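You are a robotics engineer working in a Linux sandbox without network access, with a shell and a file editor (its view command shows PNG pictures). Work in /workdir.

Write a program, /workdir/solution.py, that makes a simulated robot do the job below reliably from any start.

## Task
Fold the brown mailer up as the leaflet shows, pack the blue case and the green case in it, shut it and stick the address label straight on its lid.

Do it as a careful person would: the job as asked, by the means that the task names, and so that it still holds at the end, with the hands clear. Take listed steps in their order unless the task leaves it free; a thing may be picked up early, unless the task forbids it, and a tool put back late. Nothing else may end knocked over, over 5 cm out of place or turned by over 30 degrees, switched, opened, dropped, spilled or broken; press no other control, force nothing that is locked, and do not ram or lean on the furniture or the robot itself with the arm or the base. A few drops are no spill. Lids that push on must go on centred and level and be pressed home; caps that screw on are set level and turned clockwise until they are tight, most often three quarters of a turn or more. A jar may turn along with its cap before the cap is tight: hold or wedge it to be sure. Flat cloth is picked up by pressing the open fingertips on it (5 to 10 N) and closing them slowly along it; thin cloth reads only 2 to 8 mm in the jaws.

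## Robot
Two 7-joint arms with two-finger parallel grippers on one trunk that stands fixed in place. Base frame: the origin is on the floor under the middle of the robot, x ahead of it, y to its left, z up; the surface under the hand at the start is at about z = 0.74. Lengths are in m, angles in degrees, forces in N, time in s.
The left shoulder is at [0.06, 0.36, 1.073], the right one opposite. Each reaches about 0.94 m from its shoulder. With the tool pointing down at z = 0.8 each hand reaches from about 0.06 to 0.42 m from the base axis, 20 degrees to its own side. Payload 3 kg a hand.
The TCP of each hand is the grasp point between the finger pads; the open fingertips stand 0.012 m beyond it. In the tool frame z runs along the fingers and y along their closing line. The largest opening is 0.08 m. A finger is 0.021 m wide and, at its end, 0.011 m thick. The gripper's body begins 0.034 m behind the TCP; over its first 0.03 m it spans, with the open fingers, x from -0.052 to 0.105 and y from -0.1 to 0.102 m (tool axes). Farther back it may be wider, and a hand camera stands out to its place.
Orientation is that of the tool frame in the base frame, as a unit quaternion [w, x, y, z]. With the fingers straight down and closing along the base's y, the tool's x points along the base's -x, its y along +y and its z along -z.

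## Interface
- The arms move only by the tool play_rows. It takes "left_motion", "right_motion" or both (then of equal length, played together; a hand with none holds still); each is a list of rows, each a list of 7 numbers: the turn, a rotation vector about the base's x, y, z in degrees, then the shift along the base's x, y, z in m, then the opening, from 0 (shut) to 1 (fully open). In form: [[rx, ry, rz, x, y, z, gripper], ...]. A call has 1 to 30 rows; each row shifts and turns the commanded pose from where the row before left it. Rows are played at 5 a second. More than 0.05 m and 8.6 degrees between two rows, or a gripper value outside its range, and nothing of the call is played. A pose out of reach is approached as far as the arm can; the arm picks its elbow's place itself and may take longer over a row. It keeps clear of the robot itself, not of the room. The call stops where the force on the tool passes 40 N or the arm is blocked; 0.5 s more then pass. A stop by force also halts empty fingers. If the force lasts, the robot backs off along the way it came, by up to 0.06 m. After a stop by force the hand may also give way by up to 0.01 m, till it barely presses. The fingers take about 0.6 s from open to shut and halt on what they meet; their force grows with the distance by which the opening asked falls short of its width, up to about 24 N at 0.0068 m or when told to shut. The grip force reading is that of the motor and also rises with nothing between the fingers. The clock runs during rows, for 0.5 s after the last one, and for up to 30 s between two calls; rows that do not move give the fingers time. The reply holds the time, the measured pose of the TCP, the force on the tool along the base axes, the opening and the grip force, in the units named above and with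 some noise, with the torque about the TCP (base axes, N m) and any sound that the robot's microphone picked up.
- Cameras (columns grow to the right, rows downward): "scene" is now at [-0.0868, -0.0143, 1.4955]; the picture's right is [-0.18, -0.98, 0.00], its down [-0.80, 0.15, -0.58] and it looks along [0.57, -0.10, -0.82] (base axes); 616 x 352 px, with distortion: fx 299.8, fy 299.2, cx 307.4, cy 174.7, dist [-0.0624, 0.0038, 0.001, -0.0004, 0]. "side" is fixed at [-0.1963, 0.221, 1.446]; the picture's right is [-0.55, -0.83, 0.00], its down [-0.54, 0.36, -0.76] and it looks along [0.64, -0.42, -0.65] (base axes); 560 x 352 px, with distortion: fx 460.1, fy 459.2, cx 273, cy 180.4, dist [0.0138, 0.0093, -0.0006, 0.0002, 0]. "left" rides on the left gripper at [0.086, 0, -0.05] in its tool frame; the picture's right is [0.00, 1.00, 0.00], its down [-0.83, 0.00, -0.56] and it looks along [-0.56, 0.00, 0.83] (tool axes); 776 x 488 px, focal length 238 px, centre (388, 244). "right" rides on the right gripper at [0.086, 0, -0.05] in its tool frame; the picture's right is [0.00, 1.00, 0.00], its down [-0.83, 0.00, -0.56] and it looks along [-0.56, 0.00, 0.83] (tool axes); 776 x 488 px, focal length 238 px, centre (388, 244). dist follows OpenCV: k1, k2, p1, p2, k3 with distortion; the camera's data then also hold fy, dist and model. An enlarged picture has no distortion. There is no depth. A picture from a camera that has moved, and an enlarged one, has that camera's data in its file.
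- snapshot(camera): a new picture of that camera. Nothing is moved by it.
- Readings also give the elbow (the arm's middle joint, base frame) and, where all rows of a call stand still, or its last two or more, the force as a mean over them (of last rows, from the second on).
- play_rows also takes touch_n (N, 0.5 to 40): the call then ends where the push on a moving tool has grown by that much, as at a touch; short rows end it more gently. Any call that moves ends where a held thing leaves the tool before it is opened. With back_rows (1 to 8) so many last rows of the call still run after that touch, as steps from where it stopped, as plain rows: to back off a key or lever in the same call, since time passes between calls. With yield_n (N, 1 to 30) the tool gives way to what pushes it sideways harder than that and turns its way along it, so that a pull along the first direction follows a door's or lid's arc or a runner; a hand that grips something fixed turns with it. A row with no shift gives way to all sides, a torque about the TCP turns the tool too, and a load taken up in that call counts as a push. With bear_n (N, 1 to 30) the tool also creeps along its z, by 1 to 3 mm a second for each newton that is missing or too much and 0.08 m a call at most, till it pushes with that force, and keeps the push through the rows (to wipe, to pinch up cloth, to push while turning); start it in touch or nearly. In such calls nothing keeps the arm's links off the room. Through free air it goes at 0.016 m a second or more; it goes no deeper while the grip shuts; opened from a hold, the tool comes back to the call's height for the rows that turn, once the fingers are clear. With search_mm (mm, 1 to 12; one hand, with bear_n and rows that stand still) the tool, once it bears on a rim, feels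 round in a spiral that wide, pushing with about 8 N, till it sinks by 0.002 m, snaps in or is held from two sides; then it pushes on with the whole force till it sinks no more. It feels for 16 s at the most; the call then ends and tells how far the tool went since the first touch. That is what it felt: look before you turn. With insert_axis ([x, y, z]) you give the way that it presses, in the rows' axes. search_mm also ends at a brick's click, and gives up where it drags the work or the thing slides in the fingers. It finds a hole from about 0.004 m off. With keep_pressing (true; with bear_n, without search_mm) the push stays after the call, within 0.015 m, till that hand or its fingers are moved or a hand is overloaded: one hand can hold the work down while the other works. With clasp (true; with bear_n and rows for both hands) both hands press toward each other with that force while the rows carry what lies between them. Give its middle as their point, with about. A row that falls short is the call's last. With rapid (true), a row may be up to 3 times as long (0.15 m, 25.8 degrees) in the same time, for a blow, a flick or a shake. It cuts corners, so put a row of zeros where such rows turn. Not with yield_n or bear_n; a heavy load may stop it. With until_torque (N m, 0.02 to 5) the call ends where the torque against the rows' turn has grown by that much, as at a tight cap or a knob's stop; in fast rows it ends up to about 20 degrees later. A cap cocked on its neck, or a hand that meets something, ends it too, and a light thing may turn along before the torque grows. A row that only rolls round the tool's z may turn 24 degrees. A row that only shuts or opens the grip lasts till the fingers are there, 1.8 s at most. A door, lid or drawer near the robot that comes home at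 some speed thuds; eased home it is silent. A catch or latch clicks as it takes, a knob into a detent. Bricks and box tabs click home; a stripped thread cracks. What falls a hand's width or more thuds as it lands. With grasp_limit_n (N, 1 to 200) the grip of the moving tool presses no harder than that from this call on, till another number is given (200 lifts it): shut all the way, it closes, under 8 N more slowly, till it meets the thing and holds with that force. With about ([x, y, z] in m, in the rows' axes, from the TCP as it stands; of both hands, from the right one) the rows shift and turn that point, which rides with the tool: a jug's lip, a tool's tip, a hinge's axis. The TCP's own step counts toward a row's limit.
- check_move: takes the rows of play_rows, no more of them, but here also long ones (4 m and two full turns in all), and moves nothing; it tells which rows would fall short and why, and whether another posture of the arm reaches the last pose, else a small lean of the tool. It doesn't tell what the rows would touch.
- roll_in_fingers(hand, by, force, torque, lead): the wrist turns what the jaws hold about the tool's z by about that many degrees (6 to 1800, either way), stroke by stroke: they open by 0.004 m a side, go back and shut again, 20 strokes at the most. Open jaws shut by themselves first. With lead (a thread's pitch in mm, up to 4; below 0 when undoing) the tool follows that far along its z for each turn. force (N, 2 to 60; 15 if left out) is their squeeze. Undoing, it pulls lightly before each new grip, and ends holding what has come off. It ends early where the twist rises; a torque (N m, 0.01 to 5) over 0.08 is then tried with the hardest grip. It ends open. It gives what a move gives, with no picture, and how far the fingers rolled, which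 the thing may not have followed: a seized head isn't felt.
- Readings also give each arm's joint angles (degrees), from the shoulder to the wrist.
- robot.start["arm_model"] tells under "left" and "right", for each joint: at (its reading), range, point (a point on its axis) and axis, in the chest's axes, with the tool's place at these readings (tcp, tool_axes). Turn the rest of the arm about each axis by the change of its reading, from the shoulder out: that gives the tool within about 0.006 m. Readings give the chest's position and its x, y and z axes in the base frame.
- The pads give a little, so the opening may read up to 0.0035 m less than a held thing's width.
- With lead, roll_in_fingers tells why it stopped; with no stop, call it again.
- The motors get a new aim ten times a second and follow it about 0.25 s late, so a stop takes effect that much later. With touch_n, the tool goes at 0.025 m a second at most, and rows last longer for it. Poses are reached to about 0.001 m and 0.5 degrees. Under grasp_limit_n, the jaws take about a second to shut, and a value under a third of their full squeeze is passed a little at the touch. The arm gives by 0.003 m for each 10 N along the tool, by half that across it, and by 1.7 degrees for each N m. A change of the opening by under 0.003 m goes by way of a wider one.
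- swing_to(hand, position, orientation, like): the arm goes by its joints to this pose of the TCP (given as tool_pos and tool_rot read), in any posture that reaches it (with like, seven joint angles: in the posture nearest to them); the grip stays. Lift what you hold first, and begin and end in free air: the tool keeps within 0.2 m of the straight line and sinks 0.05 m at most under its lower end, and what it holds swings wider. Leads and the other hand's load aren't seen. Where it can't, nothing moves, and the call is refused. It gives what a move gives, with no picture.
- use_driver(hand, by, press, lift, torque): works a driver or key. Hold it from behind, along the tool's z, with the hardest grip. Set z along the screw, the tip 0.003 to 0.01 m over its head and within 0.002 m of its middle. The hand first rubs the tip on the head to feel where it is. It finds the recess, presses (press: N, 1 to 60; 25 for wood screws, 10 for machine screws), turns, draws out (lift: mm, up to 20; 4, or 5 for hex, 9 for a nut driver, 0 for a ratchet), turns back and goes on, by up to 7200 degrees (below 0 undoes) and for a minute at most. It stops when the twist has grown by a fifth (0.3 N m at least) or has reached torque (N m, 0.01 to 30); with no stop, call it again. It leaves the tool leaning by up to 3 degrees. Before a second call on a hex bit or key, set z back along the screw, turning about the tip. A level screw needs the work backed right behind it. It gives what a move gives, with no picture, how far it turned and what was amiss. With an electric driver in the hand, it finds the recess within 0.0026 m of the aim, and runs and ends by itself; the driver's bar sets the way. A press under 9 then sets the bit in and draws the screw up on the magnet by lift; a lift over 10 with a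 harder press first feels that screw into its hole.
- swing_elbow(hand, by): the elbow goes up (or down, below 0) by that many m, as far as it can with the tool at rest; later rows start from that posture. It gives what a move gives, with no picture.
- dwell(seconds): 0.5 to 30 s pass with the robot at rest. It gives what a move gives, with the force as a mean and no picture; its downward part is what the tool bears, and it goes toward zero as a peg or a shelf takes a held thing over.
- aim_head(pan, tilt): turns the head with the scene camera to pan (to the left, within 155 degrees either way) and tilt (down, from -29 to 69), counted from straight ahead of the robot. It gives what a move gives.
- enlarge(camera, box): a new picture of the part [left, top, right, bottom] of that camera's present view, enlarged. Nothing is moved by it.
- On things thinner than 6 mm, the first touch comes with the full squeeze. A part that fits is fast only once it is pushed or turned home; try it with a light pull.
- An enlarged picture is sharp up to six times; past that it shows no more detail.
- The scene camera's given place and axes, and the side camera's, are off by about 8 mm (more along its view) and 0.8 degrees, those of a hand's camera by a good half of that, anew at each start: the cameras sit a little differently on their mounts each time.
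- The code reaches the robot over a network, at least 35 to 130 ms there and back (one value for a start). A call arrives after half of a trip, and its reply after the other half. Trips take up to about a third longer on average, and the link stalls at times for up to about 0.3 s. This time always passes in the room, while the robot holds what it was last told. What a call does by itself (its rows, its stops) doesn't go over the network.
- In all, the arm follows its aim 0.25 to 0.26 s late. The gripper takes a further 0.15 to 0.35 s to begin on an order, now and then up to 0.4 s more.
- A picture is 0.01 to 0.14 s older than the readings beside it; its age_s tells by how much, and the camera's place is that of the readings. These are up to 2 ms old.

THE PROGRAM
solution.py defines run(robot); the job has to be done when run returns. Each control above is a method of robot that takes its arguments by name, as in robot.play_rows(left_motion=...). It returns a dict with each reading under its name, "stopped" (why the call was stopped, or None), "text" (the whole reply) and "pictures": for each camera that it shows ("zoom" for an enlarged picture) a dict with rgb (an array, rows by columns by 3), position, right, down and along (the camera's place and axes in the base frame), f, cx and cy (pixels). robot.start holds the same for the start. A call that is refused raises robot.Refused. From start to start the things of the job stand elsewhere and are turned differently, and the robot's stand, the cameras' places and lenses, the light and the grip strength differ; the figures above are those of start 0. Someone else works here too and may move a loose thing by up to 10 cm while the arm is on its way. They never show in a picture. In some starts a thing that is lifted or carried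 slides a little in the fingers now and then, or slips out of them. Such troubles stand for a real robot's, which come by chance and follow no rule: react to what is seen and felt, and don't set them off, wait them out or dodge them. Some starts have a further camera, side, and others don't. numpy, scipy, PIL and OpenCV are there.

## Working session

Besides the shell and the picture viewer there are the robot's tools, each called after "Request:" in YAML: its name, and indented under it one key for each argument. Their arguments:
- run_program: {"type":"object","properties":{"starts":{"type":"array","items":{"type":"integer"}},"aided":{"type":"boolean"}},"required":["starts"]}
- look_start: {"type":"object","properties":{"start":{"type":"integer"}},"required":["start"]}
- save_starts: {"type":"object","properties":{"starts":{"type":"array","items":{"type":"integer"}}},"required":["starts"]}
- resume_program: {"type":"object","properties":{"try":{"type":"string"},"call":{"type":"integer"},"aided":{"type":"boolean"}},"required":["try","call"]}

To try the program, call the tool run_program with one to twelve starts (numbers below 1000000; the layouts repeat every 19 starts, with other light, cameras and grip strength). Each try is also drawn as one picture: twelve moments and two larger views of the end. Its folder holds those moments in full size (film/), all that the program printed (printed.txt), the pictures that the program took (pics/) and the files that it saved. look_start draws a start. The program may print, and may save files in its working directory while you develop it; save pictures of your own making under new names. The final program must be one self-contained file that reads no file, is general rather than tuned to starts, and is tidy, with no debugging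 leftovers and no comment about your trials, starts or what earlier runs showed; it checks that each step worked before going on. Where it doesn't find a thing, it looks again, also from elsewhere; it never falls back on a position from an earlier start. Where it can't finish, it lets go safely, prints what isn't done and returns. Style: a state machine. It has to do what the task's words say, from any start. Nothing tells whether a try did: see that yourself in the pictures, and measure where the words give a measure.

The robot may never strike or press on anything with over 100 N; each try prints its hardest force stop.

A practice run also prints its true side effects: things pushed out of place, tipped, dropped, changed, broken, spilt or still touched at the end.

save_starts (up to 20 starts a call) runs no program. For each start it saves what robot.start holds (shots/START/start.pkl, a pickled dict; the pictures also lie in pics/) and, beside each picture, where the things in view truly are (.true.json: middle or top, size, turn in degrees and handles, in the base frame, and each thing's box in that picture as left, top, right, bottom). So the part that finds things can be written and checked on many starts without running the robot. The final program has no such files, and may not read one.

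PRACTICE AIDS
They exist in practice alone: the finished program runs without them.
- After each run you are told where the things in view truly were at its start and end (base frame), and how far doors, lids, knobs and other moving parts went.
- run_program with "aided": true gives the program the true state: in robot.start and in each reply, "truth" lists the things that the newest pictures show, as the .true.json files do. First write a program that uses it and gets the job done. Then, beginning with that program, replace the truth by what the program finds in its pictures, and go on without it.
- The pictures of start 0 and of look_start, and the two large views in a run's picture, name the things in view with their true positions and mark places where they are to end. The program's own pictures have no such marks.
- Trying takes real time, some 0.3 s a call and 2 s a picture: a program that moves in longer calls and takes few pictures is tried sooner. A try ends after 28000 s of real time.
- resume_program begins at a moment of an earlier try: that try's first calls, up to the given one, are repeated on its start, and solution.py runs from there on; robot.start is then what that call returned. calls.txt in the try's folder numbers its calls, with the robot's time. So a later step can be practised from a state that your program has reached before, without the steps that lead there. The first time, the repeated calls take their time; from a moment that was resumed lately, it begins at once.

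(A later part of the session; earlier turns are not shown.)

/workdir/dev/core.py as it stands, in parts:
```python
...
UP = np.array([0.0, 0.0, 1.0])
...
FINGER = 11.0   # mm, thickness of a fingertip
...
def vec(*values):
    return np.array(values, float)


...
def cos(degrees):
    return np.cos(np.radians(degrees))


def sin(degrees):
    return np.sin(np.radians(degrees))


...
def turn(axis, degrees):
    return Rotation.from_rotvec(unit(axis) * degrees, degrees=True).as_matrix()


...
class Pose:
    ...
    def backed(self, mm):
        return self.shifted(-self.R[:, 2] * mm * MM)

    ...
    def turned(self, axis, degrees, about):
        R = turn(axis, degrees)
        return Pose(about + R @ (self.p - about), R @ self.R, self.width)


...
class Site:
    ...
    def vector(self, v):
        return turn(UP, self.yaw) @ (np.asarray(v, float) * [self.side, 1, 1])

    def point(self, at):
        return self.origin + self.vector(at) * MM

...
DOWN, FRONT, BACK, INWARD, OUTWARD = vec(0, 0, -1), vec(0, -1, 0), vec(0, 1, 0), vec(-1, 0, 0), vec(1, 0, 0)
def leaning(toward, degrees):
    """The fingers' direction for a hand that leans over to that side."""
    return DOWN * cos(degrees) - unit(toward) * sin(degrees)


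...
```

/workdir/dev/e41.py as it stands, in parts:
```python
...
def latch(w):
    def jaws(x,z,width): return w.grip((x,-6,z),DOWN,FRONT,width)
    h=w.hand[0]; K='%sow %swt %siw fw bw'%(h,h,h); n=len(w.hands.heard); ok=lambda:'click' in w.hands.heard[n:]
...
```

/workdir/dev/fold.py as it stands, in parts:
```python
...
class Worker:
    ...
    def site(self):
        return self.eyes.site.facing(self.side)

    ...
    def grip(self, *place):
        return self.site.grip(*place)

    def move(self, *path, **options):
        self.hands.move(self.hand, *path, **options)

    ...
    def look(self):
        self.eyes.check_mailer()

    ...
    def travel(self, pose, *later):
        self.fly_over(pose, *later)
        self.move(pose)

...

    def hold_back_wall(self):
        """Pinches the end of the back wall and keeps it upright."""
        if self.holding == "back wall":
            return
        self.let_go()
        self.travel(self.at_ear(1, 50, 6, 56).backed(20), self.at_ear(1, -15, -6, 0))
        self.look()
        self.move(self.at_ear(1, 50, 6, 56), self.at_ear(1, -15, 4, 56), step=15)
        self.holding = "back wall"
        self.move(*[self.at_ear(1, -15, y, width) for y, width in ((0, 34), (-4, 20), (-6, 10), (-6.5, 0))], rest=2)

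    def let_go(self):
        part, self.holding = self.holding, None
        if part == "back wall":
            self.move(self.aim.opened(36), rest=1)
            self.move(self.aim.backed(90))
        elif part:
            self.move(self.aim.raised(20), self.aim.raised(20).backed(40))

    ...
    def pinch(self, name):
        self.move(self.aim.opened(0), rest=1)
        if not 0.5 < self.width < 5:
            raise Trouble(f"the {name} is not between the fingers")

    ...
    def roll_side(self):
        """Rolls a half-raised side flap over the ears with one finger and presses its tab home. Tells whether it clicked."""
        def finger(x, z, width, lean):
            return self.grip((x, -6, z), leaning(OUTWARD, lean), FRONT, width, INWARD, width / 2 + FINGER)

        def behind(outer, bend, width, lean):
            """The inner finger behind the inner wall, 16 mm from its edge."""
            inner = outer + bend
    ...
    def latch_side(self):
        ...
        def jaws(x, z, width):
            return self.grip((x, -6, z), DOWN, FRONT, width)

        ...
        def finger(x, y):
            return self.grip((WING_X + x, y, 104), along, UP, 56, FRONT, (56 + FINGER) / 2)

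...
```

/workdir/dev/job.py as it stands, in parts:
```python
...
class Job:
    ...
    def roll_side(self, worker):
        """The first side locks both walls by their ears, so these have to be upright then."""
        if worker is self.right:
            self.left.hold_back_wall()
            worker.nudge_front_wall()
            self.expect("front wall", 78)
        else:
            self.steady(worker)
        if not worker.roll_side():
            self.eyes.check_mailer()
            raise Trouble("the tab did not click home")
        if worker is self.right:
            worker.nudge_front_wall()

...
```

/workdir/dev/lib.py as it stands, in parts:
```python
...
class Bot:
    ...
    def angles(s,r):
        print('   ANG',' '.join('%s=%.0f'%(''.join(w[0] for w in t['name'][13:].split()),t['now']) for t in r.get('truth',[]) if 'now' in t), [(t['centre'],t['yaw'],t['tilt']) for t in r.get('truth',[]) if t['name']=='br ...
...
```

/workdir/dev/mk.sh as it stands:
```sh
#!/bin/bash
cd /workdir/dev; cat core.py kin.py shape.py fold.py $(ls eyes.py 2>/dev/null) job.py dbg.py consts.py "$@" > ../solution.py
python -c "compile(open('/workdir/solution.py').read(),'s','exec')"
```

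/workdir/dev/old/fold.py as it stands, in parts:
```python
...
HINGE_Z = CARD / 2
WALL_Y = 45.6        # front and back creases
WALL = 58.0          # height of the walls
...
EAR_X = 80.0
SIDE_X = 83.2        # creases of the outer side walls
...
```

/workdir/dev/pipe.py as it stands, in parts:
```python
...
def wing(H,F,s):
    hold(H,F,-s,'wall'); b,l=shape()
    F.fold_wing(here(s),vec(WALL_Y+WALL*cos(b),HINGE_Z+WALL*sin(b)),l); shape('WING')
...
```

```bash
cd /workdir/dev; cat mock.py t.py t2.py
```

```text
"""Offline mock: blank with plastic creases + two floating compliant hands, robot-like API."""
import numpy as np, mujoco, cv2, ast
from scipy.spatial.transform import Rotation as Rot
A=np.array
def arc(cx,cy,r,a0,a1,n=4): return [(cx+r*np.cos(a),cy+r*np.sin(a)) for a in np.radians(np.linspace(a0,a1,n))]
def rect(x0,x1,y0,y1): return [(x0,y0),(x1,y0),(x1,y1),(x0,y1)]
MU=[.85]
P={}  # name: parent, pivot, axis, polys, crease length
P['base']=(None,None,None,[rect(-74.5,74.5,-45.6,45.6)]+[[(s*x,y) for x,y in q] for s in(1,-1) for q in(rect(74.5,83.2,11,45.6),rect(74.5,83.2,-45.6,-11),rect(79.5,83.2,-11,11))],0)
P['fw']=('base',(0,-45.6),(-1,0),[rect(-80,-11,-103.5,-45.6),rect(11,80,-103.5,-45.6),rect(-11,11,-93,-45.6)],160)
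P['bw']=('base',(0,45.6),(1,0),[rect(-80,80,45.6,103.6)],160)
P['lid']=('bw',(0,103.6),(1,0),[rect(-72,72,103.6,191.2)],144)
P['tuck']=('lid',(0,191.2),(1,0),[[(-67.5,191.2),(67.5,191.2)]+arc(47.5,222,20,0,90)+arc(-47.5,222,20,90,180)],135)
for s,n in((1,'r'),(-1,'l')):
    m=lambda q:[(s*x,y) for x,y in q]
    ear=[(80,49),(121,49),(121,86),(97,101.5),(80,101.5)]
    P[n+'fe']=('fw',(s*80,-75),(0,-s),[m([(x,-y) for x,y in ear])],52)
    P[n+'be']=('bw',(s*80,75),(0,-s),[m(ear)],52)
    P[n+'ow']=('base',(s*83.2,0),(0,-s),[m(rect(83.2,141.3,-46.5,46.5))],91)
    P[n+'wt']=(n+'ow',(s*141.3,0),(0,-s),[m(rect(141.3,148,-42.5,42.5))],85)
    P[n+'iw']=(n+'wt',(s*148,0),(0,-s),[m([(148,-42.3),(204.5,-39.5),(204.5,39.5),(148,42.3)]),m(rect(204.5,207.5,-9,9))],85)
    P[n+'w']=('lid',(s*72,145),(0,-s),[m([(72,106),(88,111),(103,121),(114,132),(121,143),(121,167),(72,184)])],78)
FULL={'fw':'front wall','bw':'back wall','lid':'lid','tuck':'tuck flap'}
for n,w in(('r','right'),('l','left')): FULL.update({n+'fe':w+' front ear',n+'be':w+' back ear',n+'ow':w+' outer wall',n+'wt':w+' wall top',n+'iw':w+' inner wall',n+'w':w+' lid wing'})
SETX=[0,14,21,31,40,58,88,113,132,141,147,180,400]; SETY=[0,0,4,10,15.5,27,44.5,59,72,78,83,104,320]
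MX=[0,6,12,21,40,88,147,400]; MY=[0,.042,.065,.095,.135,.185,.23,.26]
def vs(v): return ' '.join('%.6f'%x for x in np.ravel(v))
def build(c,yaw,edge,cases):
    meshes=[]
    def mesh(v): meshes.append('<mesh name="m%d" vertex="%s"/>'%(len(meshes),vs(A(v)/1000))); return 'm%d'%(len(meshes)-1)
    def panel(n):
        par,piv,ax,polys,L=P[n]
        s='<body name="%s" %s>'%(n,'pos="%f %f 0.7415" euler="0 0 %f"'%(c[0],c[1],yaw) if par is None else '')
        s+='<joint type="free" damping="0.00002"/>' if par is None else '<joint name="%s" pos="%s" axis="%s" armature="0.00001" damping="%f" range="-170 178"/>'%(n,vs(A([*piv,0])/1000),vs([*ax,0]),L*1e-5)
        for i,q in enumerate(polys): s+='<geom name="%s.%d" type="mesh" mesh="%s" density="150" friction="0.45" rgba=".8 .6 .38 1"/>'%(n,i,mesh([(x,y,z) for x,y in q for z in(-1.5,1.5)]))
        if n=='base': s+='<site name="rslot" pos=".0765 0 0" size=".001"/><site name="lslot" pos="-.0765 0 0" size=".001"/>'
        if n[1:]=='iw': s+='<site name="%s" pos="%f 0 0" size=".001"/>'%(n,.206 if n[0]=='r' else -.206)
        return s+''.join(panel(k) for k in P if P[k][0]==n)+'</body>'
    def hand(h,y):
        g=lambda n,v,col,mu=MU[0]:'<body gravcomp="1"><geom name="%s.%s" type="mesh" mesh="%s" mass=".001" priority="1" friction="%f .004" condim="4" rgba="%s 1" contype="%d" conaffinity="%d"/></body>'%(h,n,mesh(v),mu,col,2 if h=='left' else 4,5 if h=='left' else 3)
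        box=lambda x,y,z:[(a,b,c_) for a in x for b in y for c_ in z]
        s='<body name="%s" pos="0.45 %f 1.02" quat="0 0 1 0" gravcomp="1"><joint type="free"/><inertial pos="0 0 0" mass="3" diaginertia=".03 .03 .03"/>'%(h,y)
        s+=g('body',[(a*t,b*w,z) for t,w,z in((14,98,-34),(20,102,-40),(23,102,-60),(27,100,-85),(27,80,-110)) for a in(1,-1) for b in(1,-1)],'.9 .9 .9',.6)
        s+=g('block',box((-52,-20),(-13,13),(-46,-83)),'.6 .6 .9',.6)
        Rc=Rot.from_euler('y',-34,degrees=True).as_matrix()
        s+=g('cam',A(box((-12.5,12.5),(-12.5,12.5),(-12.5,12.5)))@Rc.T+[95,0,-67],'.9 .3 .3',.6)
        s+=g('stick',[(x,b,z+d) for x,z in((30,-97),(85,-72)) for b in(-6,6) for d in(-5,5)],'.5 .3 .3',.6)
        s+=g('link7',[(x,y_,z) for x,y_ in arc(0,0,45,0,330,12) for z in(-110,-260)],'.8 .8 .8',.6)
        for k in(1,-1):
            s+='<body name="%s%d" gravcomp="1"><joint name="%s%d" type="slide" axis="0 %d 0" range="0 .04" damping="60" armature=".5"/><inertial pos="0 0 0" mass=".05" diaginertia="1e-5 1e-5 1e-5"/>'%(h,k,h,k,k)
            s+=g('fin%d'%k,[(a*t,k*y_,z) for t,ys,z in((8.75,(1.2,11),12),(10.5,(1.5,25),-23),(10.5,(1.5,26),-36)) for a in(1,-1) for y_ in ys],'.35 .35 .35')
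            s+=g('pad%d'%k,box((-8.5,8.5),(0,8*k),(-6,11.2)),'.15 .15 .15')+'</body>'
        return s+'</body>'
    body=panel('base')+hand('left',.25)+hand('right',-.3)
    for i,(x,y,z,a) in enumerate(cases): body+='<body name="case%d" pos="%f %f %f" euler="0 0 %f"><freejoint/><geom name="case%d." type="box" size=".049 .026 .008" mass=".05" friction=".45" rgba="%s 1"/></body>'%(i,x,y,z,a,i,('.2 .3 .9','.2 .8 .4')[i])
    ex=''.join('<exclude body1="%s1" body2="%s-1"/>'%(h,h) for h in('left','right'))+'<exclude body1="row" body2="riw"/><exclude body1="low" body2="liw"/>'*0
    eq=''.join('<joint joint1="%s1" joint2="%s-1" solref=".004 1" solimp=".999 .9999 .001"/>'%(h,h) for h in('left','right'))
    eq+=''.join('<connect site1="%siw" site2="%sslot" active="false" solref=".01 1"/>'%(n,n) for n in 'rl')
    return mujoco.MjModel.from_xml_string('''<mujoco><option timestep="0.002" integrator="implicitfast" cone="elliptic" impratio="100"/>
<default><geom solref=".005 1" solimp=".98 .995 .001"/></default><asset>%s</asset><worldbody>
<geom name="table." type="box" size=".4 .9 .02" pos="%f 0 .72" priority="1" friction=".3" rgba=".55 .62 .66 1"/>%s</worldbody><contact>%s</contact><equality>%s</equality></mujoco>'''%(''.join(meshes),edge+.4,body,ex,eq))
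class Mock:
    class Refused(Exception): pass
    def __init__(s,c=(.5,0),yaw=-90,edge=.35,cases=(),law='plateau',seed=0,sets=None,gain=1,dahl=1.,now=None):
        s.m=m=build(c,yaw,edge,cases); s.d=d=mujoco.MjData(m); s.rng=np.random.default_rng(seed); s.law=law; s.nc=len(cases)
        s.J=[n for n in P if n!='base']; s.jid=A([m.joint(n).id for n in s.J]); s.qa=m.jnt_qposadr[s.jid]; s.L=A([P[n][4] for n in s.J])/160*gain
        s.peak=np.zeros(len(s.J))+14.; s.rest=np.zeros(len(s.J)); s.latch={'r':False,'l':False}
        for n,v in (sets or {}).items():
            i=s.J.index(n); s.rest[i]=v; s.peak[i]=max(14,np.interp(abs(v),SETY[1:],SETX[1:])); d.qpos[s.qa[i]]=np.radians(v)
        for n,v in (now or {}).items(): d.qpos[s.qa[s.J.index(n)]]=np.radians(v)
        s.dahl=np.sign(s.rest)*dahl; s.th=np.degrees(d.qpos[s.qa])
        s.H={}
        for h in('left','right'):
            b=m.body(h); da=m.jnt_dofadr[b.jntadr[0]]; m.dof_damping[da:da+3]=170; m.dof_damping[da+3:da+6]=2
            f=[m.joint(h+k).id for k in('1','-1')]; d.qpos[m.jnt_qposadr[f]]=.04
            s.H[h]=dict(b=b.id,da=da,qa=m.jnt_qposadr[b.jntadr[0]],fq=m.jnt_qposadr[f],fd=m.jnt_dofadr[f],g=1.,lim=24.,keep=False,F=np.zeros(3),T=np.zeros(3),gf=0,off=np.zeros(3))
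        for h,H in s.H.items(): H['p'],H['R']=s.pose(h); H['ap'],H['aR']=s.pose(h)
        s.frames=[]; s.film=0; s.touch={}; s.sounds=[]; s.hi=np.zeros(len(s.J)); s.view=dict(); s.maxF=0
        s.step(.3); s.start=s.reply(None); s.start['arm_model']=ast.literal_eval(open('/workdir/runs/002_start4/printed.txt').read().split('\n')[1]); s.start['pictures']={}
    def pose(s,h): b=s.H[h]['b']; return s.d.xpos[b].copy(),s.d.xmat[b].reshape(3,3).copy()
    def creases(s):
        th=np.degrees(s.d.qpos[s.qa]); s.hi=np.maximum(s.hi,th)
        s.peak=np.maximum(s.peak,abs(th)); e=s.peak-np.interp(s.peak,SETX,SETY)
        s.rest=np.clip(s.rest,th-e,th+e)
        band=.5+.1*abs(s.rest); s.dahl=np.clip(s.dahl-(th-s.th)/2.5,-1,1); s.th=th
        k=np.interp(s.peak,MX,MY)/(e+2*band)
        s.m.jnt_stiffness[s.jid]=k*s.L*57.3; s.m.qpos_spring[s.qa]=np.radians(s.rest+band*(s.dahl-np.sign(s.rest)))
        for i,n in enumerate('rl'):
            if not s.latch[n] and th[s.J.index(n+'iw')]>50 and np.linalg.norm(s.d.site_xpos[s.m.site(n+'iw').id]-s.d.site_xpos[s.m.site(n+'slot').id])<.003: s.latch[n]=True; s.sounds.append('a click'); s.d.eq_active[2+i]=1
    def step(s,T,fn=None):
        m,d=s.m,s.d; n=max(1,int(round(T/.008))); e=np.zeros(3); q=np.zeros(4); q2=np.zeros(4)
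        for i in range(n):
            if fn: fn((i+1)/n)
            for h,H in s.H.items():
                p,R=s.pose(h); H['ap']+=(H['p']-H['ap'])*.06; mujoco.mju_mat2Quat(q,(H['R']@H['aR'].T).ravel()); mujoco.mju_quat2Vel(e,q,1)
                mujoco.mju_axisAngle2Quat(q2,e/(np.linalg.norm(e)+1e-12),np.linalg.norm(e)*.06); M=np.zeros(9); mujoco.mju_quat2Mat(M,q2); H['aR']=M.reshape(3,3)@H['aR']
                mujoco.mju_mat2Quat(q,(H['aR']@R.T).ravel()); mujoco.mju_quat2Vel(e,q,1)
                F=2600*(H['ap']+H['off']-p); Tq=34*e; d.xfrc_applied[H['b']]=[*F,*Tq]; v=d.qvel[H['da']:H['da']+6]
                H['F']=H['F']*.8+.2*(170*v[:3]-F); H['T']=H['T']*.8+.2*(2*R@v[3:]-Tq)
                w=d.qpos[H['fq']].sum(); H['gf']=np.clip((H['g']*.08-w)*3500,-H['lim'],24); d.qfrc_applied[H['fd']]=H['gf']; m.dof_damping[H['fd']]=300
            s.creases()
            mujoco.mj_step(m,d,4)
            if i%5==0:
                f=np.zeros(6)
                for j in range(d.ncon):
                    a,b=sorted([m.geom(int(g)).name for g in d.contact[j].geom],key=lambda x:not x.startswith(('left','right')))
                    if a.startswith(('left','right')):
                        mujoco.mj_contactForce(m,d,j,f); k=a[0].upper()+a.split('.')[1][:3]+'-'+(b if b.startswith(('left','right')) else b.split('.')[0]); s.touch[k]=max(s.touch.get(k,0),f[0])
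            if s.film and d.time>=s.nextf: s.nextf+=s.film; s.shot()
    def ang(s): return dict(zip(s.J,np.degrees(s.d.qpos[s.qa])))
    def truth(s):
        b=s.m.body('base').id; R=s.d.xmat[b].reshape(3,3)
        T=[dict(name='brown mailer',centre=s.d.xpos[b].tolist(),yaw=np.degrees(np.arctan2(R[1,0],R[0,0])),tilt=np.degrees(np.arccos(min(1,R[2,2]))),exact=True)]
        for i in range(s.nc):
            b=s.m.body('case%d'%i).id; R=s.d.xmat[b].reshape(3,3); T.append(dict(name='case',centre=s.d.xpos[b].tolist(),yaw=np.degrees(np.arctan2(R[1,0],R[0,0]))))
        return T+[dict(name='brown mailer '+FULL[n],now=a) for n,a in s.ang().items()]
    def reply(s,stopped):
        r=dict(clock=round(s.d.time,1),stopped=stopped,text='\n'.join('sound: '+x for x in s.sounds),truth=s.truth(),pictures={}); s.sounds=[]
        r['chest position']=[0,0,1.0723]; r['chest axes']=np.eye(3).tolist()
        for h,H in s.H.items():
            p,R=s.pose(h); q=Rot.from_matrix(R).as_quat()
            r.update({h+'_tool_pos':p-H['off'],h+'_tool_rot':[q[3],*q[:3]],h+'_force':H['F'].copy(),h+'_ft_torque':H['T'].copy(),h+'_gripper_width':s.d.qpos[H['fq']].sum(),h+'_gripper_force':abs(H['gf']),h+'_joint angles':H.get('q',[-30,0,0,120,0,50,0])})
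        return r
    def reset(s,h): H=s.H[h]; H['p'],H['R']=s.pose(h); H['p']=H['p']-H['off']; H['keep']=False
    def play_rows(s,left_motion=None,right_motion=None,touch_n=None,bear_n=None,keep_pressing=False,grasp_limit_n=None,rapid=False,insert_axis=None):
        rows={h:A(v,float) for h,v in(('left',left_motion),('right',right_motion)) if v is not None}; N=len(next(iter(rows.values()))); assert N<=30; stop=None
        for h,v in rows.items():
            assert (np.linalg.norm(v[:,:3],axis=1)<=8.6).all() and (np.linalg.norm(v[:,3:6],axis=1)<=.05).all() and (v[:,6]>=0).all() and (v[:,6]<=1).all()
            if s.H[h]['keep']: s.reset(h)
            if grasp_limit_n: s.H[h]['lim']=min(24,grasp_limit_n)
        F0={h:s.H[h]['F'].copy() for h in rows}
        for i in range(N):
            T=max(.2,max(np.linalg.norm(v[i,3:6]) for v in rows.values())/.025) if touch_n else .2
            for h,v in rows.items():
                if not v[i,:6].any() and abs(v[i,6]-s.H[h]['g'])>.04: T=max(T,.9)
            n=int(round(T/.04))
            for k in range(n):
                for h,v in rows.items():
                    H=s.H[h]; H['p']=H['p']+v[i,3:6]/n; H['R']=Rot.from_rotvec(v[i,:3]/n,degrees=True).as_matrix()@H['R']; H['g']=v[i,6]
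                    if bear_n: z=H['R'][:,2] if insert_axis is None else A(insert_axis); H['p']=H['p']+z*(.016 if -H['F']@z<.4 and not v[i,:6].any() else np.clip((bear_n+H['F']@z)*.001,-.02,.02))*.04
                    if touch_n and np.linalg.norm(H['F']-F0[h])>touch_n: stop='touch'
                for H in s.H.values():
                    s.maxF=max(s.maxF,np.linalg.norm(H['F']))
                    if np.linalg.norm(H['F'])>40: stop='force'
                if stop: break
                s.step(.04)
            if stop: break
        if stop:
            for h in s.H:
                if stop=='force' or not s.H[h]['keep']: s.reset(h)
        s.step(.5); r=s.reply(stop)
        if bear_n:
            for h in rows:
                if keep_pressing: s.H[h]['keep']=True
        return r
    def dwell(s,seconds): s.step(seconds); return s.reply(None)
    def swing_to(s,hand,position,orientation,like=None):
        H=s.H[hand]; H['q']=like; s.d.qpos[H['qa']:H['qa']+7]=[*position,*orientation]; mujoco.mj_forward(s.m,s.d); H['p'],H['R']=s.pose(hand); H['ap'],H['aR']=s.pose(hand); H['keep']=False; s.step(.1); return s.reply(None)
    def snapshot(s,camera): return dict(truth=s.truth(),pictures={},text='',stopped=None)
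    enlarge=lambda s,camera,box:s.snapshot(camera)
    def log(s,t=''):
        a=s.ang(); T=s.truth()[0]
        print('%-10s t=%.0f'%(t,s.d.time),' '.join('%s=%.0f%s'%(n,a[n],'(%.0f)'%h if h>a[n]+6 else '') for n,h in zip(s.J,s.hi) if abs(a[n])>1.5 or h>8),'| at %.1f %.1f z%.1f yaw%.1f tilt%.0f'%(*(A(T['centre'])*1000-[500,0,741.5]),T['yaw']+90,T['tilt']),'latch' *sum(s.latch.values()),'|',' '.join('%s:%.0f'%kv for kv in s.touch.items() if kv[1]>.15))
        s.touch={}; s.hi=np.degrees(s.d.qpos[s.qa])
    def roll(s,dt,**view): s.film=dt; s.nextf=s.d.time; s.view=view
    def shot(s,**kw):
        v=dict(az=-25,el=25,at=(.52,0,.81),size=.42,W=300,Hh=230); v.update(s.view); v.update(kw); W,Hh=v['W'],v['Hh']
        az,el=np.radians([v['az'],v['el']]); f=A([np.cos(el)*np.cos(az),-np.cos(el)*np.sin(az),-np.sin(el)]); r=np.cross(f,[0,0,1]); r/=np.linalg.norm(r); dn=np.cross(f,r); D=1.5
        u,w=np.meshgrid((np.arange(W)-W/2)/W*v['size']/D,(np.arange(Hh)-Hh/2)/W*v['size']/D); V=(f+u[...,None]*r+w[...,None]*dn).reshape(-1,3); V/=np.linalg.norm(V,axis=1)[:,None]
        g=np.zeros(len(V),np.int32); dist=np.zeros(len(V)); nr=np.zeros(len(V)*3)
        mujoco.mj_multiRay(s.m,s.d,A(v['at'])-D*f,V.ravel(),None,1,-1,g,dist,nr,len(V),5)
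        sh=.45+.55*abs(nr.reshape(-1,3)@A([-.5,.3,.81])); im=(s.m.geom_rgba[g,2::-1]*sh[:,None]*255*(g>=0)[:,None]).reshape(Hh,W,3); bid=s.m.geom_bodyid[g].reshape(Hh,W)
        im[1:][bid[1:]!=bid[:-1]]*=.4; im[:,1:][bid[:,1:]!=bid[:,:-1]]*=.4; im=im.astype('u1').copy(); cv2.putText(im,'%.1f'%s.d.time,(2,12),0,.45,(0,255,255),1); s.frames.append(im)
    def save(s,cols=5,path='/tmp/m.png'):
        F=s.frames+[s.frames[0]*0]*(-len(s.frames)%cols); cv2.imwrite(path,np.vstack([np.hstack(F[i:i+cols]) for i in range(0,len(F),cols)]))
if __name__=='__main__':
    import time
    t=time.time(); r=Mock(sets=dict(fw=80,bw=80,rfe=90,rbe=90,riw=20)); r.step(1); print(time.time()-t); r.log(); t=time.time(); r.shot(size=.8); r.shot(az=60); print(time.time()-t); r.save(2)
"""harness: exec library + mock"""
import sys,io,contextlib,re; sys.path.insert(0,'/workdir/dev')
from mock import Mock,FULL
for f in('core.py','kin.py','shape.py','fold.py'): exec(compile(open('/workdir/dev/'+f).read(),f,'exec'))
np.set_printoptions(precision=1,suppress=True,linewidth=200)
class MockEyes:
    def __init__(s,r,err): s.r=r; s.err=err; s.check_mailer()
    def check_mailer(s):
        t=s.r.truth()[0]; S=Site(vec(*t['centre'][:2],.74),t['yaw']); s.site=Site(S.point((*s.err[:2],0)),S.yaw+s.err[2]); s.angles={FULL[k]:v for k,v in s.r.ang().items()}
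    def slopes(s): return s.angles['back wall'],s.angles['back wall']+s.angles['lid']
    def case(s,i): t=s.r.truth()[1+i]; return Site(vec(*t['centre'][:2],.74),t['yaw'])
def simple_swing(self,hand,pose,*later): self.swing_to(hand,pose,np.zeros(7))
Hands.swing=simple_swing; REC=[]
_play=Hands.play; VERB=[0]
def play(self,paths,*a,**k):
    f=sys._getframe(1)
    while f.f_code.co_name in('move','move_both','bear','play','carry'): f=f.f_back
    for h,p in paths.items(): REC.extend((h,f.f_code.co_name,x,None) for x in p)
    out=_play(self,paths,*a,**k)
    if VERB[0] and f.f_code.co_name not in('travel','fly_over','hold','land','let_go'): self.robot.log('%s:%d w%.1f'%(f.f_code.co_name[:9],f.f_lineno,self.width(next(iter(paths)))))
    return out
Hands.play=play
def setup(err=(0,0,0),**kw):
    r=Mock(c=(.5,0),yaw=-90,edge=.2,**kw); H=Hands(r); E=MockEyes(r,err); G.r=r; G.E=E; return r,Worker(H,E,'left'),Worker(H,E,'right')
class G: pass
def par(f,jobs):
    import multiprocessing as mp
    global _w
    def _w(j):
        o=io.StringIO()
        with contextlib.redirect_stdout(o):
            try: f(*j)
            except Trouble as e: print('TROUBLE',e); G.r.log('x')
        return '%s\n%s'%(j,o.getvalue())
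    with mp.Pool(2) as p:
        for s in p.imap(_w,jobs): print(s,end='',flush=True)
def boxed(err=(0,0,0),packed=False,cases=(),now={},**sets):
    S=dict(fw=76,bw=76,lid=12,tuck=-8,rfe=88,lfe=88,rbe=88,lbe=88,row=47,low=47,rwt=47,lwt=47,riw=58,liw=58); S.update(sets)
    r,L,R=setup(err,sets=S,now={**dict(fw=89,bw=89,row=89.5,low=89.5,rwt=90,lwt=90,riw=90.5,liw=90.5),**now},cases=[(.504,0,.7512,-90),(.504,0,.7674,-90)] if packed else cases)
    log=r.log
    def short(t):
        o=io.StringIO()
        with contextlib.redirect_stdout(o): log(t)
        print(re.sub(r' ([lr]([fb]e|ow|wt|iw))=\S+|latch','',o.getvalue()),end='')
    r.log=short; return r,L,R
exec(open('/workdir/dev/t.py').read())
def f(kind):
    def do(name,g,*a,**k): out=g(*a,**k); G.E.check_mailer(); r.log(name); return out
    if kind=='a':
        r,L,R=setup(sets=dict(fw=78,bw=74,lid=4,rfe=-8,lfe=-8,rbe=-6,lbe=-6))
        L.hold('flap'); do('ear',R.fold_ear,-1); do('ear',R.fold_ear,1); do('raise',R.raise_flap,SIDE_FLAP,4,False); do('hold',L.hold_back_wall); do('nudge',R.nudge_front_wall); do('roll',R.roll_side); do('nudge',R.nudge_front_wall); do('letgo',L.let_go)
    if kind=='b':
        r,L,R=setup(sets=dict(fw=36))
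        L.hold('flap'); do('tuck',R.raise_flap,TUCK_LEFT,7,False)
        r,L,R=setup(sets=dict(fw=36))
        L.hold('lid'); do('tuck',R.raise_flap,TUCK_RIGHT,7,True)
par(f,eval(sys.argv[1]))
```

```bash
cd /workdir/dev; python - <<'E'
import re
s=open('fold.py').read()
old=s[s.index('    def hold_back_wall(self):'):s.index('    def let_go(self):')]
new='''    def hold_back_wall(self):
        """Pinches the end of the back wall and keeps it upright."""
        def jaws(angle, width, x=-11):
            pose = self.grip((EAR_X + x, WALL_Y, 40), leaning(OUTWARD, 67), UP, width)
            return pose.turned(self.eyes.site.vector(OUTWARD), angle - 90, self.site.point((0, WALL_Y, HINGE_Z)))

        if self.holding == "back wall":
            return
        self.let_go()
        self.travel(jaws(80, 56, 50).backed(20), jaws(70, 0), jaws(88, 0))
        self.look()
        angle = min(self.eyes.angles["back wall"], 88)
        self.move(jaws(angle, 56, 50), jaws(angle, 56), step=15)
        self.holding = "back wall"
        self.pinch("back wall")
        self.move(jaws(88, 0), step=3, swing=3, rest=1)

'''
s=s.replace(old,new)
s=s.replace('''        def finger(x, z, width, lean):
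            return self.grip((x, -6, z), leaning(OUTWARD, lean), FRONT, width, INWARD, width / 2 + FINGER)
''','''        def finger(x, z, width, lean):
            """While it sweeps in, the hand also leans forward to pass the lid's wing."""
            bow = turn(OUTWARD, np.interp(x, [33, 40, 120, 160], [0, 12, 12, 0]) if z < 50 else 12)
            return self.grip((x, -8, z), bow @ leaning(OUTWARD, lean), bow @ FRONT, width, INWARD, width / 2 + FINGER)
''')
open('fold.py','w').write(s)
E
python - <<'E'
import sys; sys.path.insert(0,'/workdir/dev')
exec(open('/workdir/dev/t.py').read())
def edge(outer,bend):
    inner=outer+bend
    e=vec(SIDE_X,HINGE_Z)+HINGE_Z*vec(sin(inner),-cos(inner))+sum(l*vec(cos(a),sin(a)) for l,a in((WALL,outer),(6.7,outer+bend/2),(59.5,inner)))
    return e-16*vec(cos(inner),sin(inner))
for st in ((6,66),(18,66),(30,66),(40,68),(52,72),(65,78),(75,82),(82,86),(85,89),(87,92),(88,95)): print(st,edge(*st))
print(turn(OUTWARD,12)@DOWN)
E
```

```text
(6, 66) [161.   52.7]
(18, 66) [148.6  67.7]
(30, 66) [133.4  79.9]
(40, 68) [117.5  87.1]
(52, 72) [96.1 90.8]
(65, 78) [72.3 87.9]
(75, 82) [55.8 81.9]
(82, 86) [45.2 74.9]
(85, 89) [40.9 70.5]
(87, 92) [38.2 66.6]
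(88, 95) [36.9 63.4]
[ 0.   0.2 -1. ]
```

```bash
cd /workdir/dev; python - <<'E'
s=open('fold.py').read()
s=s.replace('''            """While it sweeps in, the hand also leans forward to pass the lid's wing."""
            bow = turn(OUTWARD, np.interp(x, [33, 40, 120, 160], [0, 12, 12, 0]) if z < 50 else 12)
''','''            """While it is high, the hand also leans forward to pass the lid's wing."""
            bow = turn(OUTWARD, np.interp(z, [23, 60], [0, 12]))
''')
s=s.replace("            return self.grip((x, -6, z), DOWN, FRONT, width)","            return self.grip((x, -8, z), DOWN, FRONT, width)")
open('fold.py','w').write(s)
E
sed -i 's/(x,-6,z)/(x,-8,z)/' e41.py
python t2.py "[('a',),('b',)]"
```

```text
('a',)
ear        t=25 fw=77(86) bw=72 lid=4 rfe=89(158) rbe=-6(0) lfe=-8(0) lbe=-6(0) | at -0.3 0.4 z0.1 yaw-0.1 tilt0  | Lfin-lwt:12 Rfin-rfe:4 Rpad-rfe:4 Rpad-fw:6
ear        t=37 fw=77 bw=72(83) lid=3 rfe=89 rbe=90(158) lfe=-8 lbe=-6 | at 0.1 0.8 z0.0 yaw0.0 tilt0  | Lfin-lwt:13 Rfin-rbe:3 Rpad-rbe:7 Rbod-rw:2 Rpad-bw:9
raise      t=60 fw=77 bw=72 lid=3 rfe=89 rbe=90 rwt=-0(14) riw=36(79) lfe=-8 lbe=-6 | at 0.1 1.1 z0.0 yaw0.0 tilt0  | Lfin-lwt:12 Rfin-table:2 Rfin-riw:5
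hold       t=71 fw=77 bw=88 lid=3 rfe=89 rbe=90 riw=36 lfe=-8 | at 0.1 1.0 z0.2 yaw0.1 tilt0  | Lfin-lwt:11 Lpad-bw:6 Lpad-lbe:3
nudge      t=79 fw=78(90) bw=87 lid=3 rfe=89 rbe=90 riw=36 lfe=-8 | at 0.0 0.8 z0.5 yaw0.1 tilt1  | Lpad-bw:8 Lpad-lbe:3 Lbod-lbe:1 Rfin-fw:2
roll       t=107 fw=79 bw=87 lid=3 rfe=90 rbe=90 row=90 rwt=67 riw=111 lfe=-8 | at 0.0 0.9 z0.3 yaw0.1 tilt0 latch | Lpad-bw:6 Lbod-lbe:1 Lpad-lbe:5 Rfin-riw:2 Rpad-riw:14 Rpad-row:14 Rbod-rwt:13
nudge      t=115 fw=79 bw=88 lid=3 rfe=90 rbe=90 row=90 rwt=67 riw=111 lfe=-8 | at 0.2 0.9 z0.3 yaw0.1 tilt0 latch | Lpad-bw:14 Lpad-lbe:3 Rfin-fw:7 Lbod-lbe:1
letgo      t=118 fw=79 bw=87 lid=3 rfe=90 rbe=90 row=90 rwt=67 riw=111 lfe=-8 lbe=-4 | at 0.1 0.9 z0.0 yaw0.1 tilt0 latch | 
('b',)
tuck       t=33 fw=36 tuck=36(83) | at -2.4 0.6 z0.0 yaw-0.4 tilt0  | Lfin-lwt:12 Rfin-table:2 Rfin-tuck:9
tuck       t=33 fw=35 tuck=9(33) | at -2.0 2.5 z0.1 yaw-0.9 tilt0  | Lfin-lid:8 Rfin-table:3 Rpad-tuck:8
```

```bash
cd /workdir/dev; sed -i 's/self.expect("front wall", 78)/self.expect("front wall", 72)/' job.py; ./mk.sh e41.py; cat smoke.py | head -20; timeout 500 python stub.py "[4,6,8,16]" 2>&1 | tail -20
```

```text
"""runs the built solution.py against a kinematic fake whose truth never changes; then calls every step once"""
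import sys,os,json,runpy
src=open('/workdir/dev/stub.py').read(); exec(src[:src.index('class Eyes:')].replace('sys.argv','[]'))
k=8; G.v=[]; r=R(k); T=things(k); r.start['truth']=T
import cv2
def pic(c): return dict(truth=T,pictures={c:r.start['pictures'].get(c,r.start['pictures']['scene'])},text='',stopped=None)
r.snapshot=lambda camera:pic(camera); r.enlarge=lambda camera,box:pic('zoom'); r.dwell=lambda seconds:r.out(); r.aim_head=lambda **k:r.out()
os.makedirs('/tmp/smoke',exist_ok=True); os.chdir('/tmp/smoke')
g={}; exec(compile(open('/workdir/solution.py').read(),'solution.py','exec'),g)
def run(job):
    for st,f in job.steps.items():
        try: f()
        except g['Trouble'] as e: print('  trouble',e)
    job.recover(); job.withdraw()
g['Job'].run=run; g['run'](r)
4 t784 looks 59 ok  TUCK_FLA l hold q4 167; FRONT_WA l rise q4 167; FRONT_WA l drag q4 169; RIGHT_WA r nudge_front_wall q4 166; RIGHT_WA r rise q4 166; RIGHT_WA r roll_side q4 166; LEFT_EAR r rise q4 166; LEFT_EAR r rest q4 166
6 t777 looks 59 ok  RIGHT_WA l hold_back_wall REACH 0; RIGHT_WA l pinch REACH 0
8 t763 looks 57 ok  LABEL r lay_label bigswing 144
16 t788 looks 59 ok  
```

```bash
cd /workdir/dev; timeout 500 python smoke.py 2>&1 | tail -30; grep -n "REACH" stub.py
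```

```text
  trouble the tuck flap stands at only 0 degrees
BACK_WALL t0 #293 @528 -121 -104 
FRONT_WALL t0 #366 @528 -121 -104 
  trouble the front wall stands at only 0 degrees
RIGHT_EARS t0 #440 @528 -121 -104 
  trouble the right front ear stands at only 0 degrees
RIGHT_FLAP t0 #459 @528 -121 -104 
  trouble the side flap did not stay up
RIGHT_WALL t0 #479 @528 -121 -104 
  trouble the front wall stands at only 0 degrees
LEFT_EARS t0 #554 @528 -121 -104 
  trouble the left front ear stands at only 0 degrees
LEFT_FLAP t0 #573 @528 -121 -104 
  trouble the side flap did not stay up
  new latch False 6
LEFT_WALL t0 #617 @528 -121 -104 
  cases {(-361.0, 123.0, 8.0, 4, 0), (-213.0, 92.0, 8.0, -7, 0)}
  cases {(-361.0, 123.0, 8.0, 4, 0), (-213.0, 92.0, 8.0, -7, 0)}
PACK t0 #677 @528 -121 -104 
LEFT_WING t0 #692 @528 -121 -104 
  trouble the left lid wing stands at only 0 degrees
RIGHT_WING t0 #723 @528 -121 -104 
  trouble the right lid wing stands at only 0 degrees
TUCK t0 #754 @528 -121 -104 
  trouble the tuck flap stands at only 0 degrees
SHUT t0 #775 @528 -121 -104 
  trouble the lid stands at only 0 degrees
LABEL t0 #810 @528 -121 -104 
  label [312.3 203.1  75. ] 40.91572562177981 0
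PRESS t0 #846 @528 -121 -104 
41:                if q is None: s.note('REACH',0,h)
```

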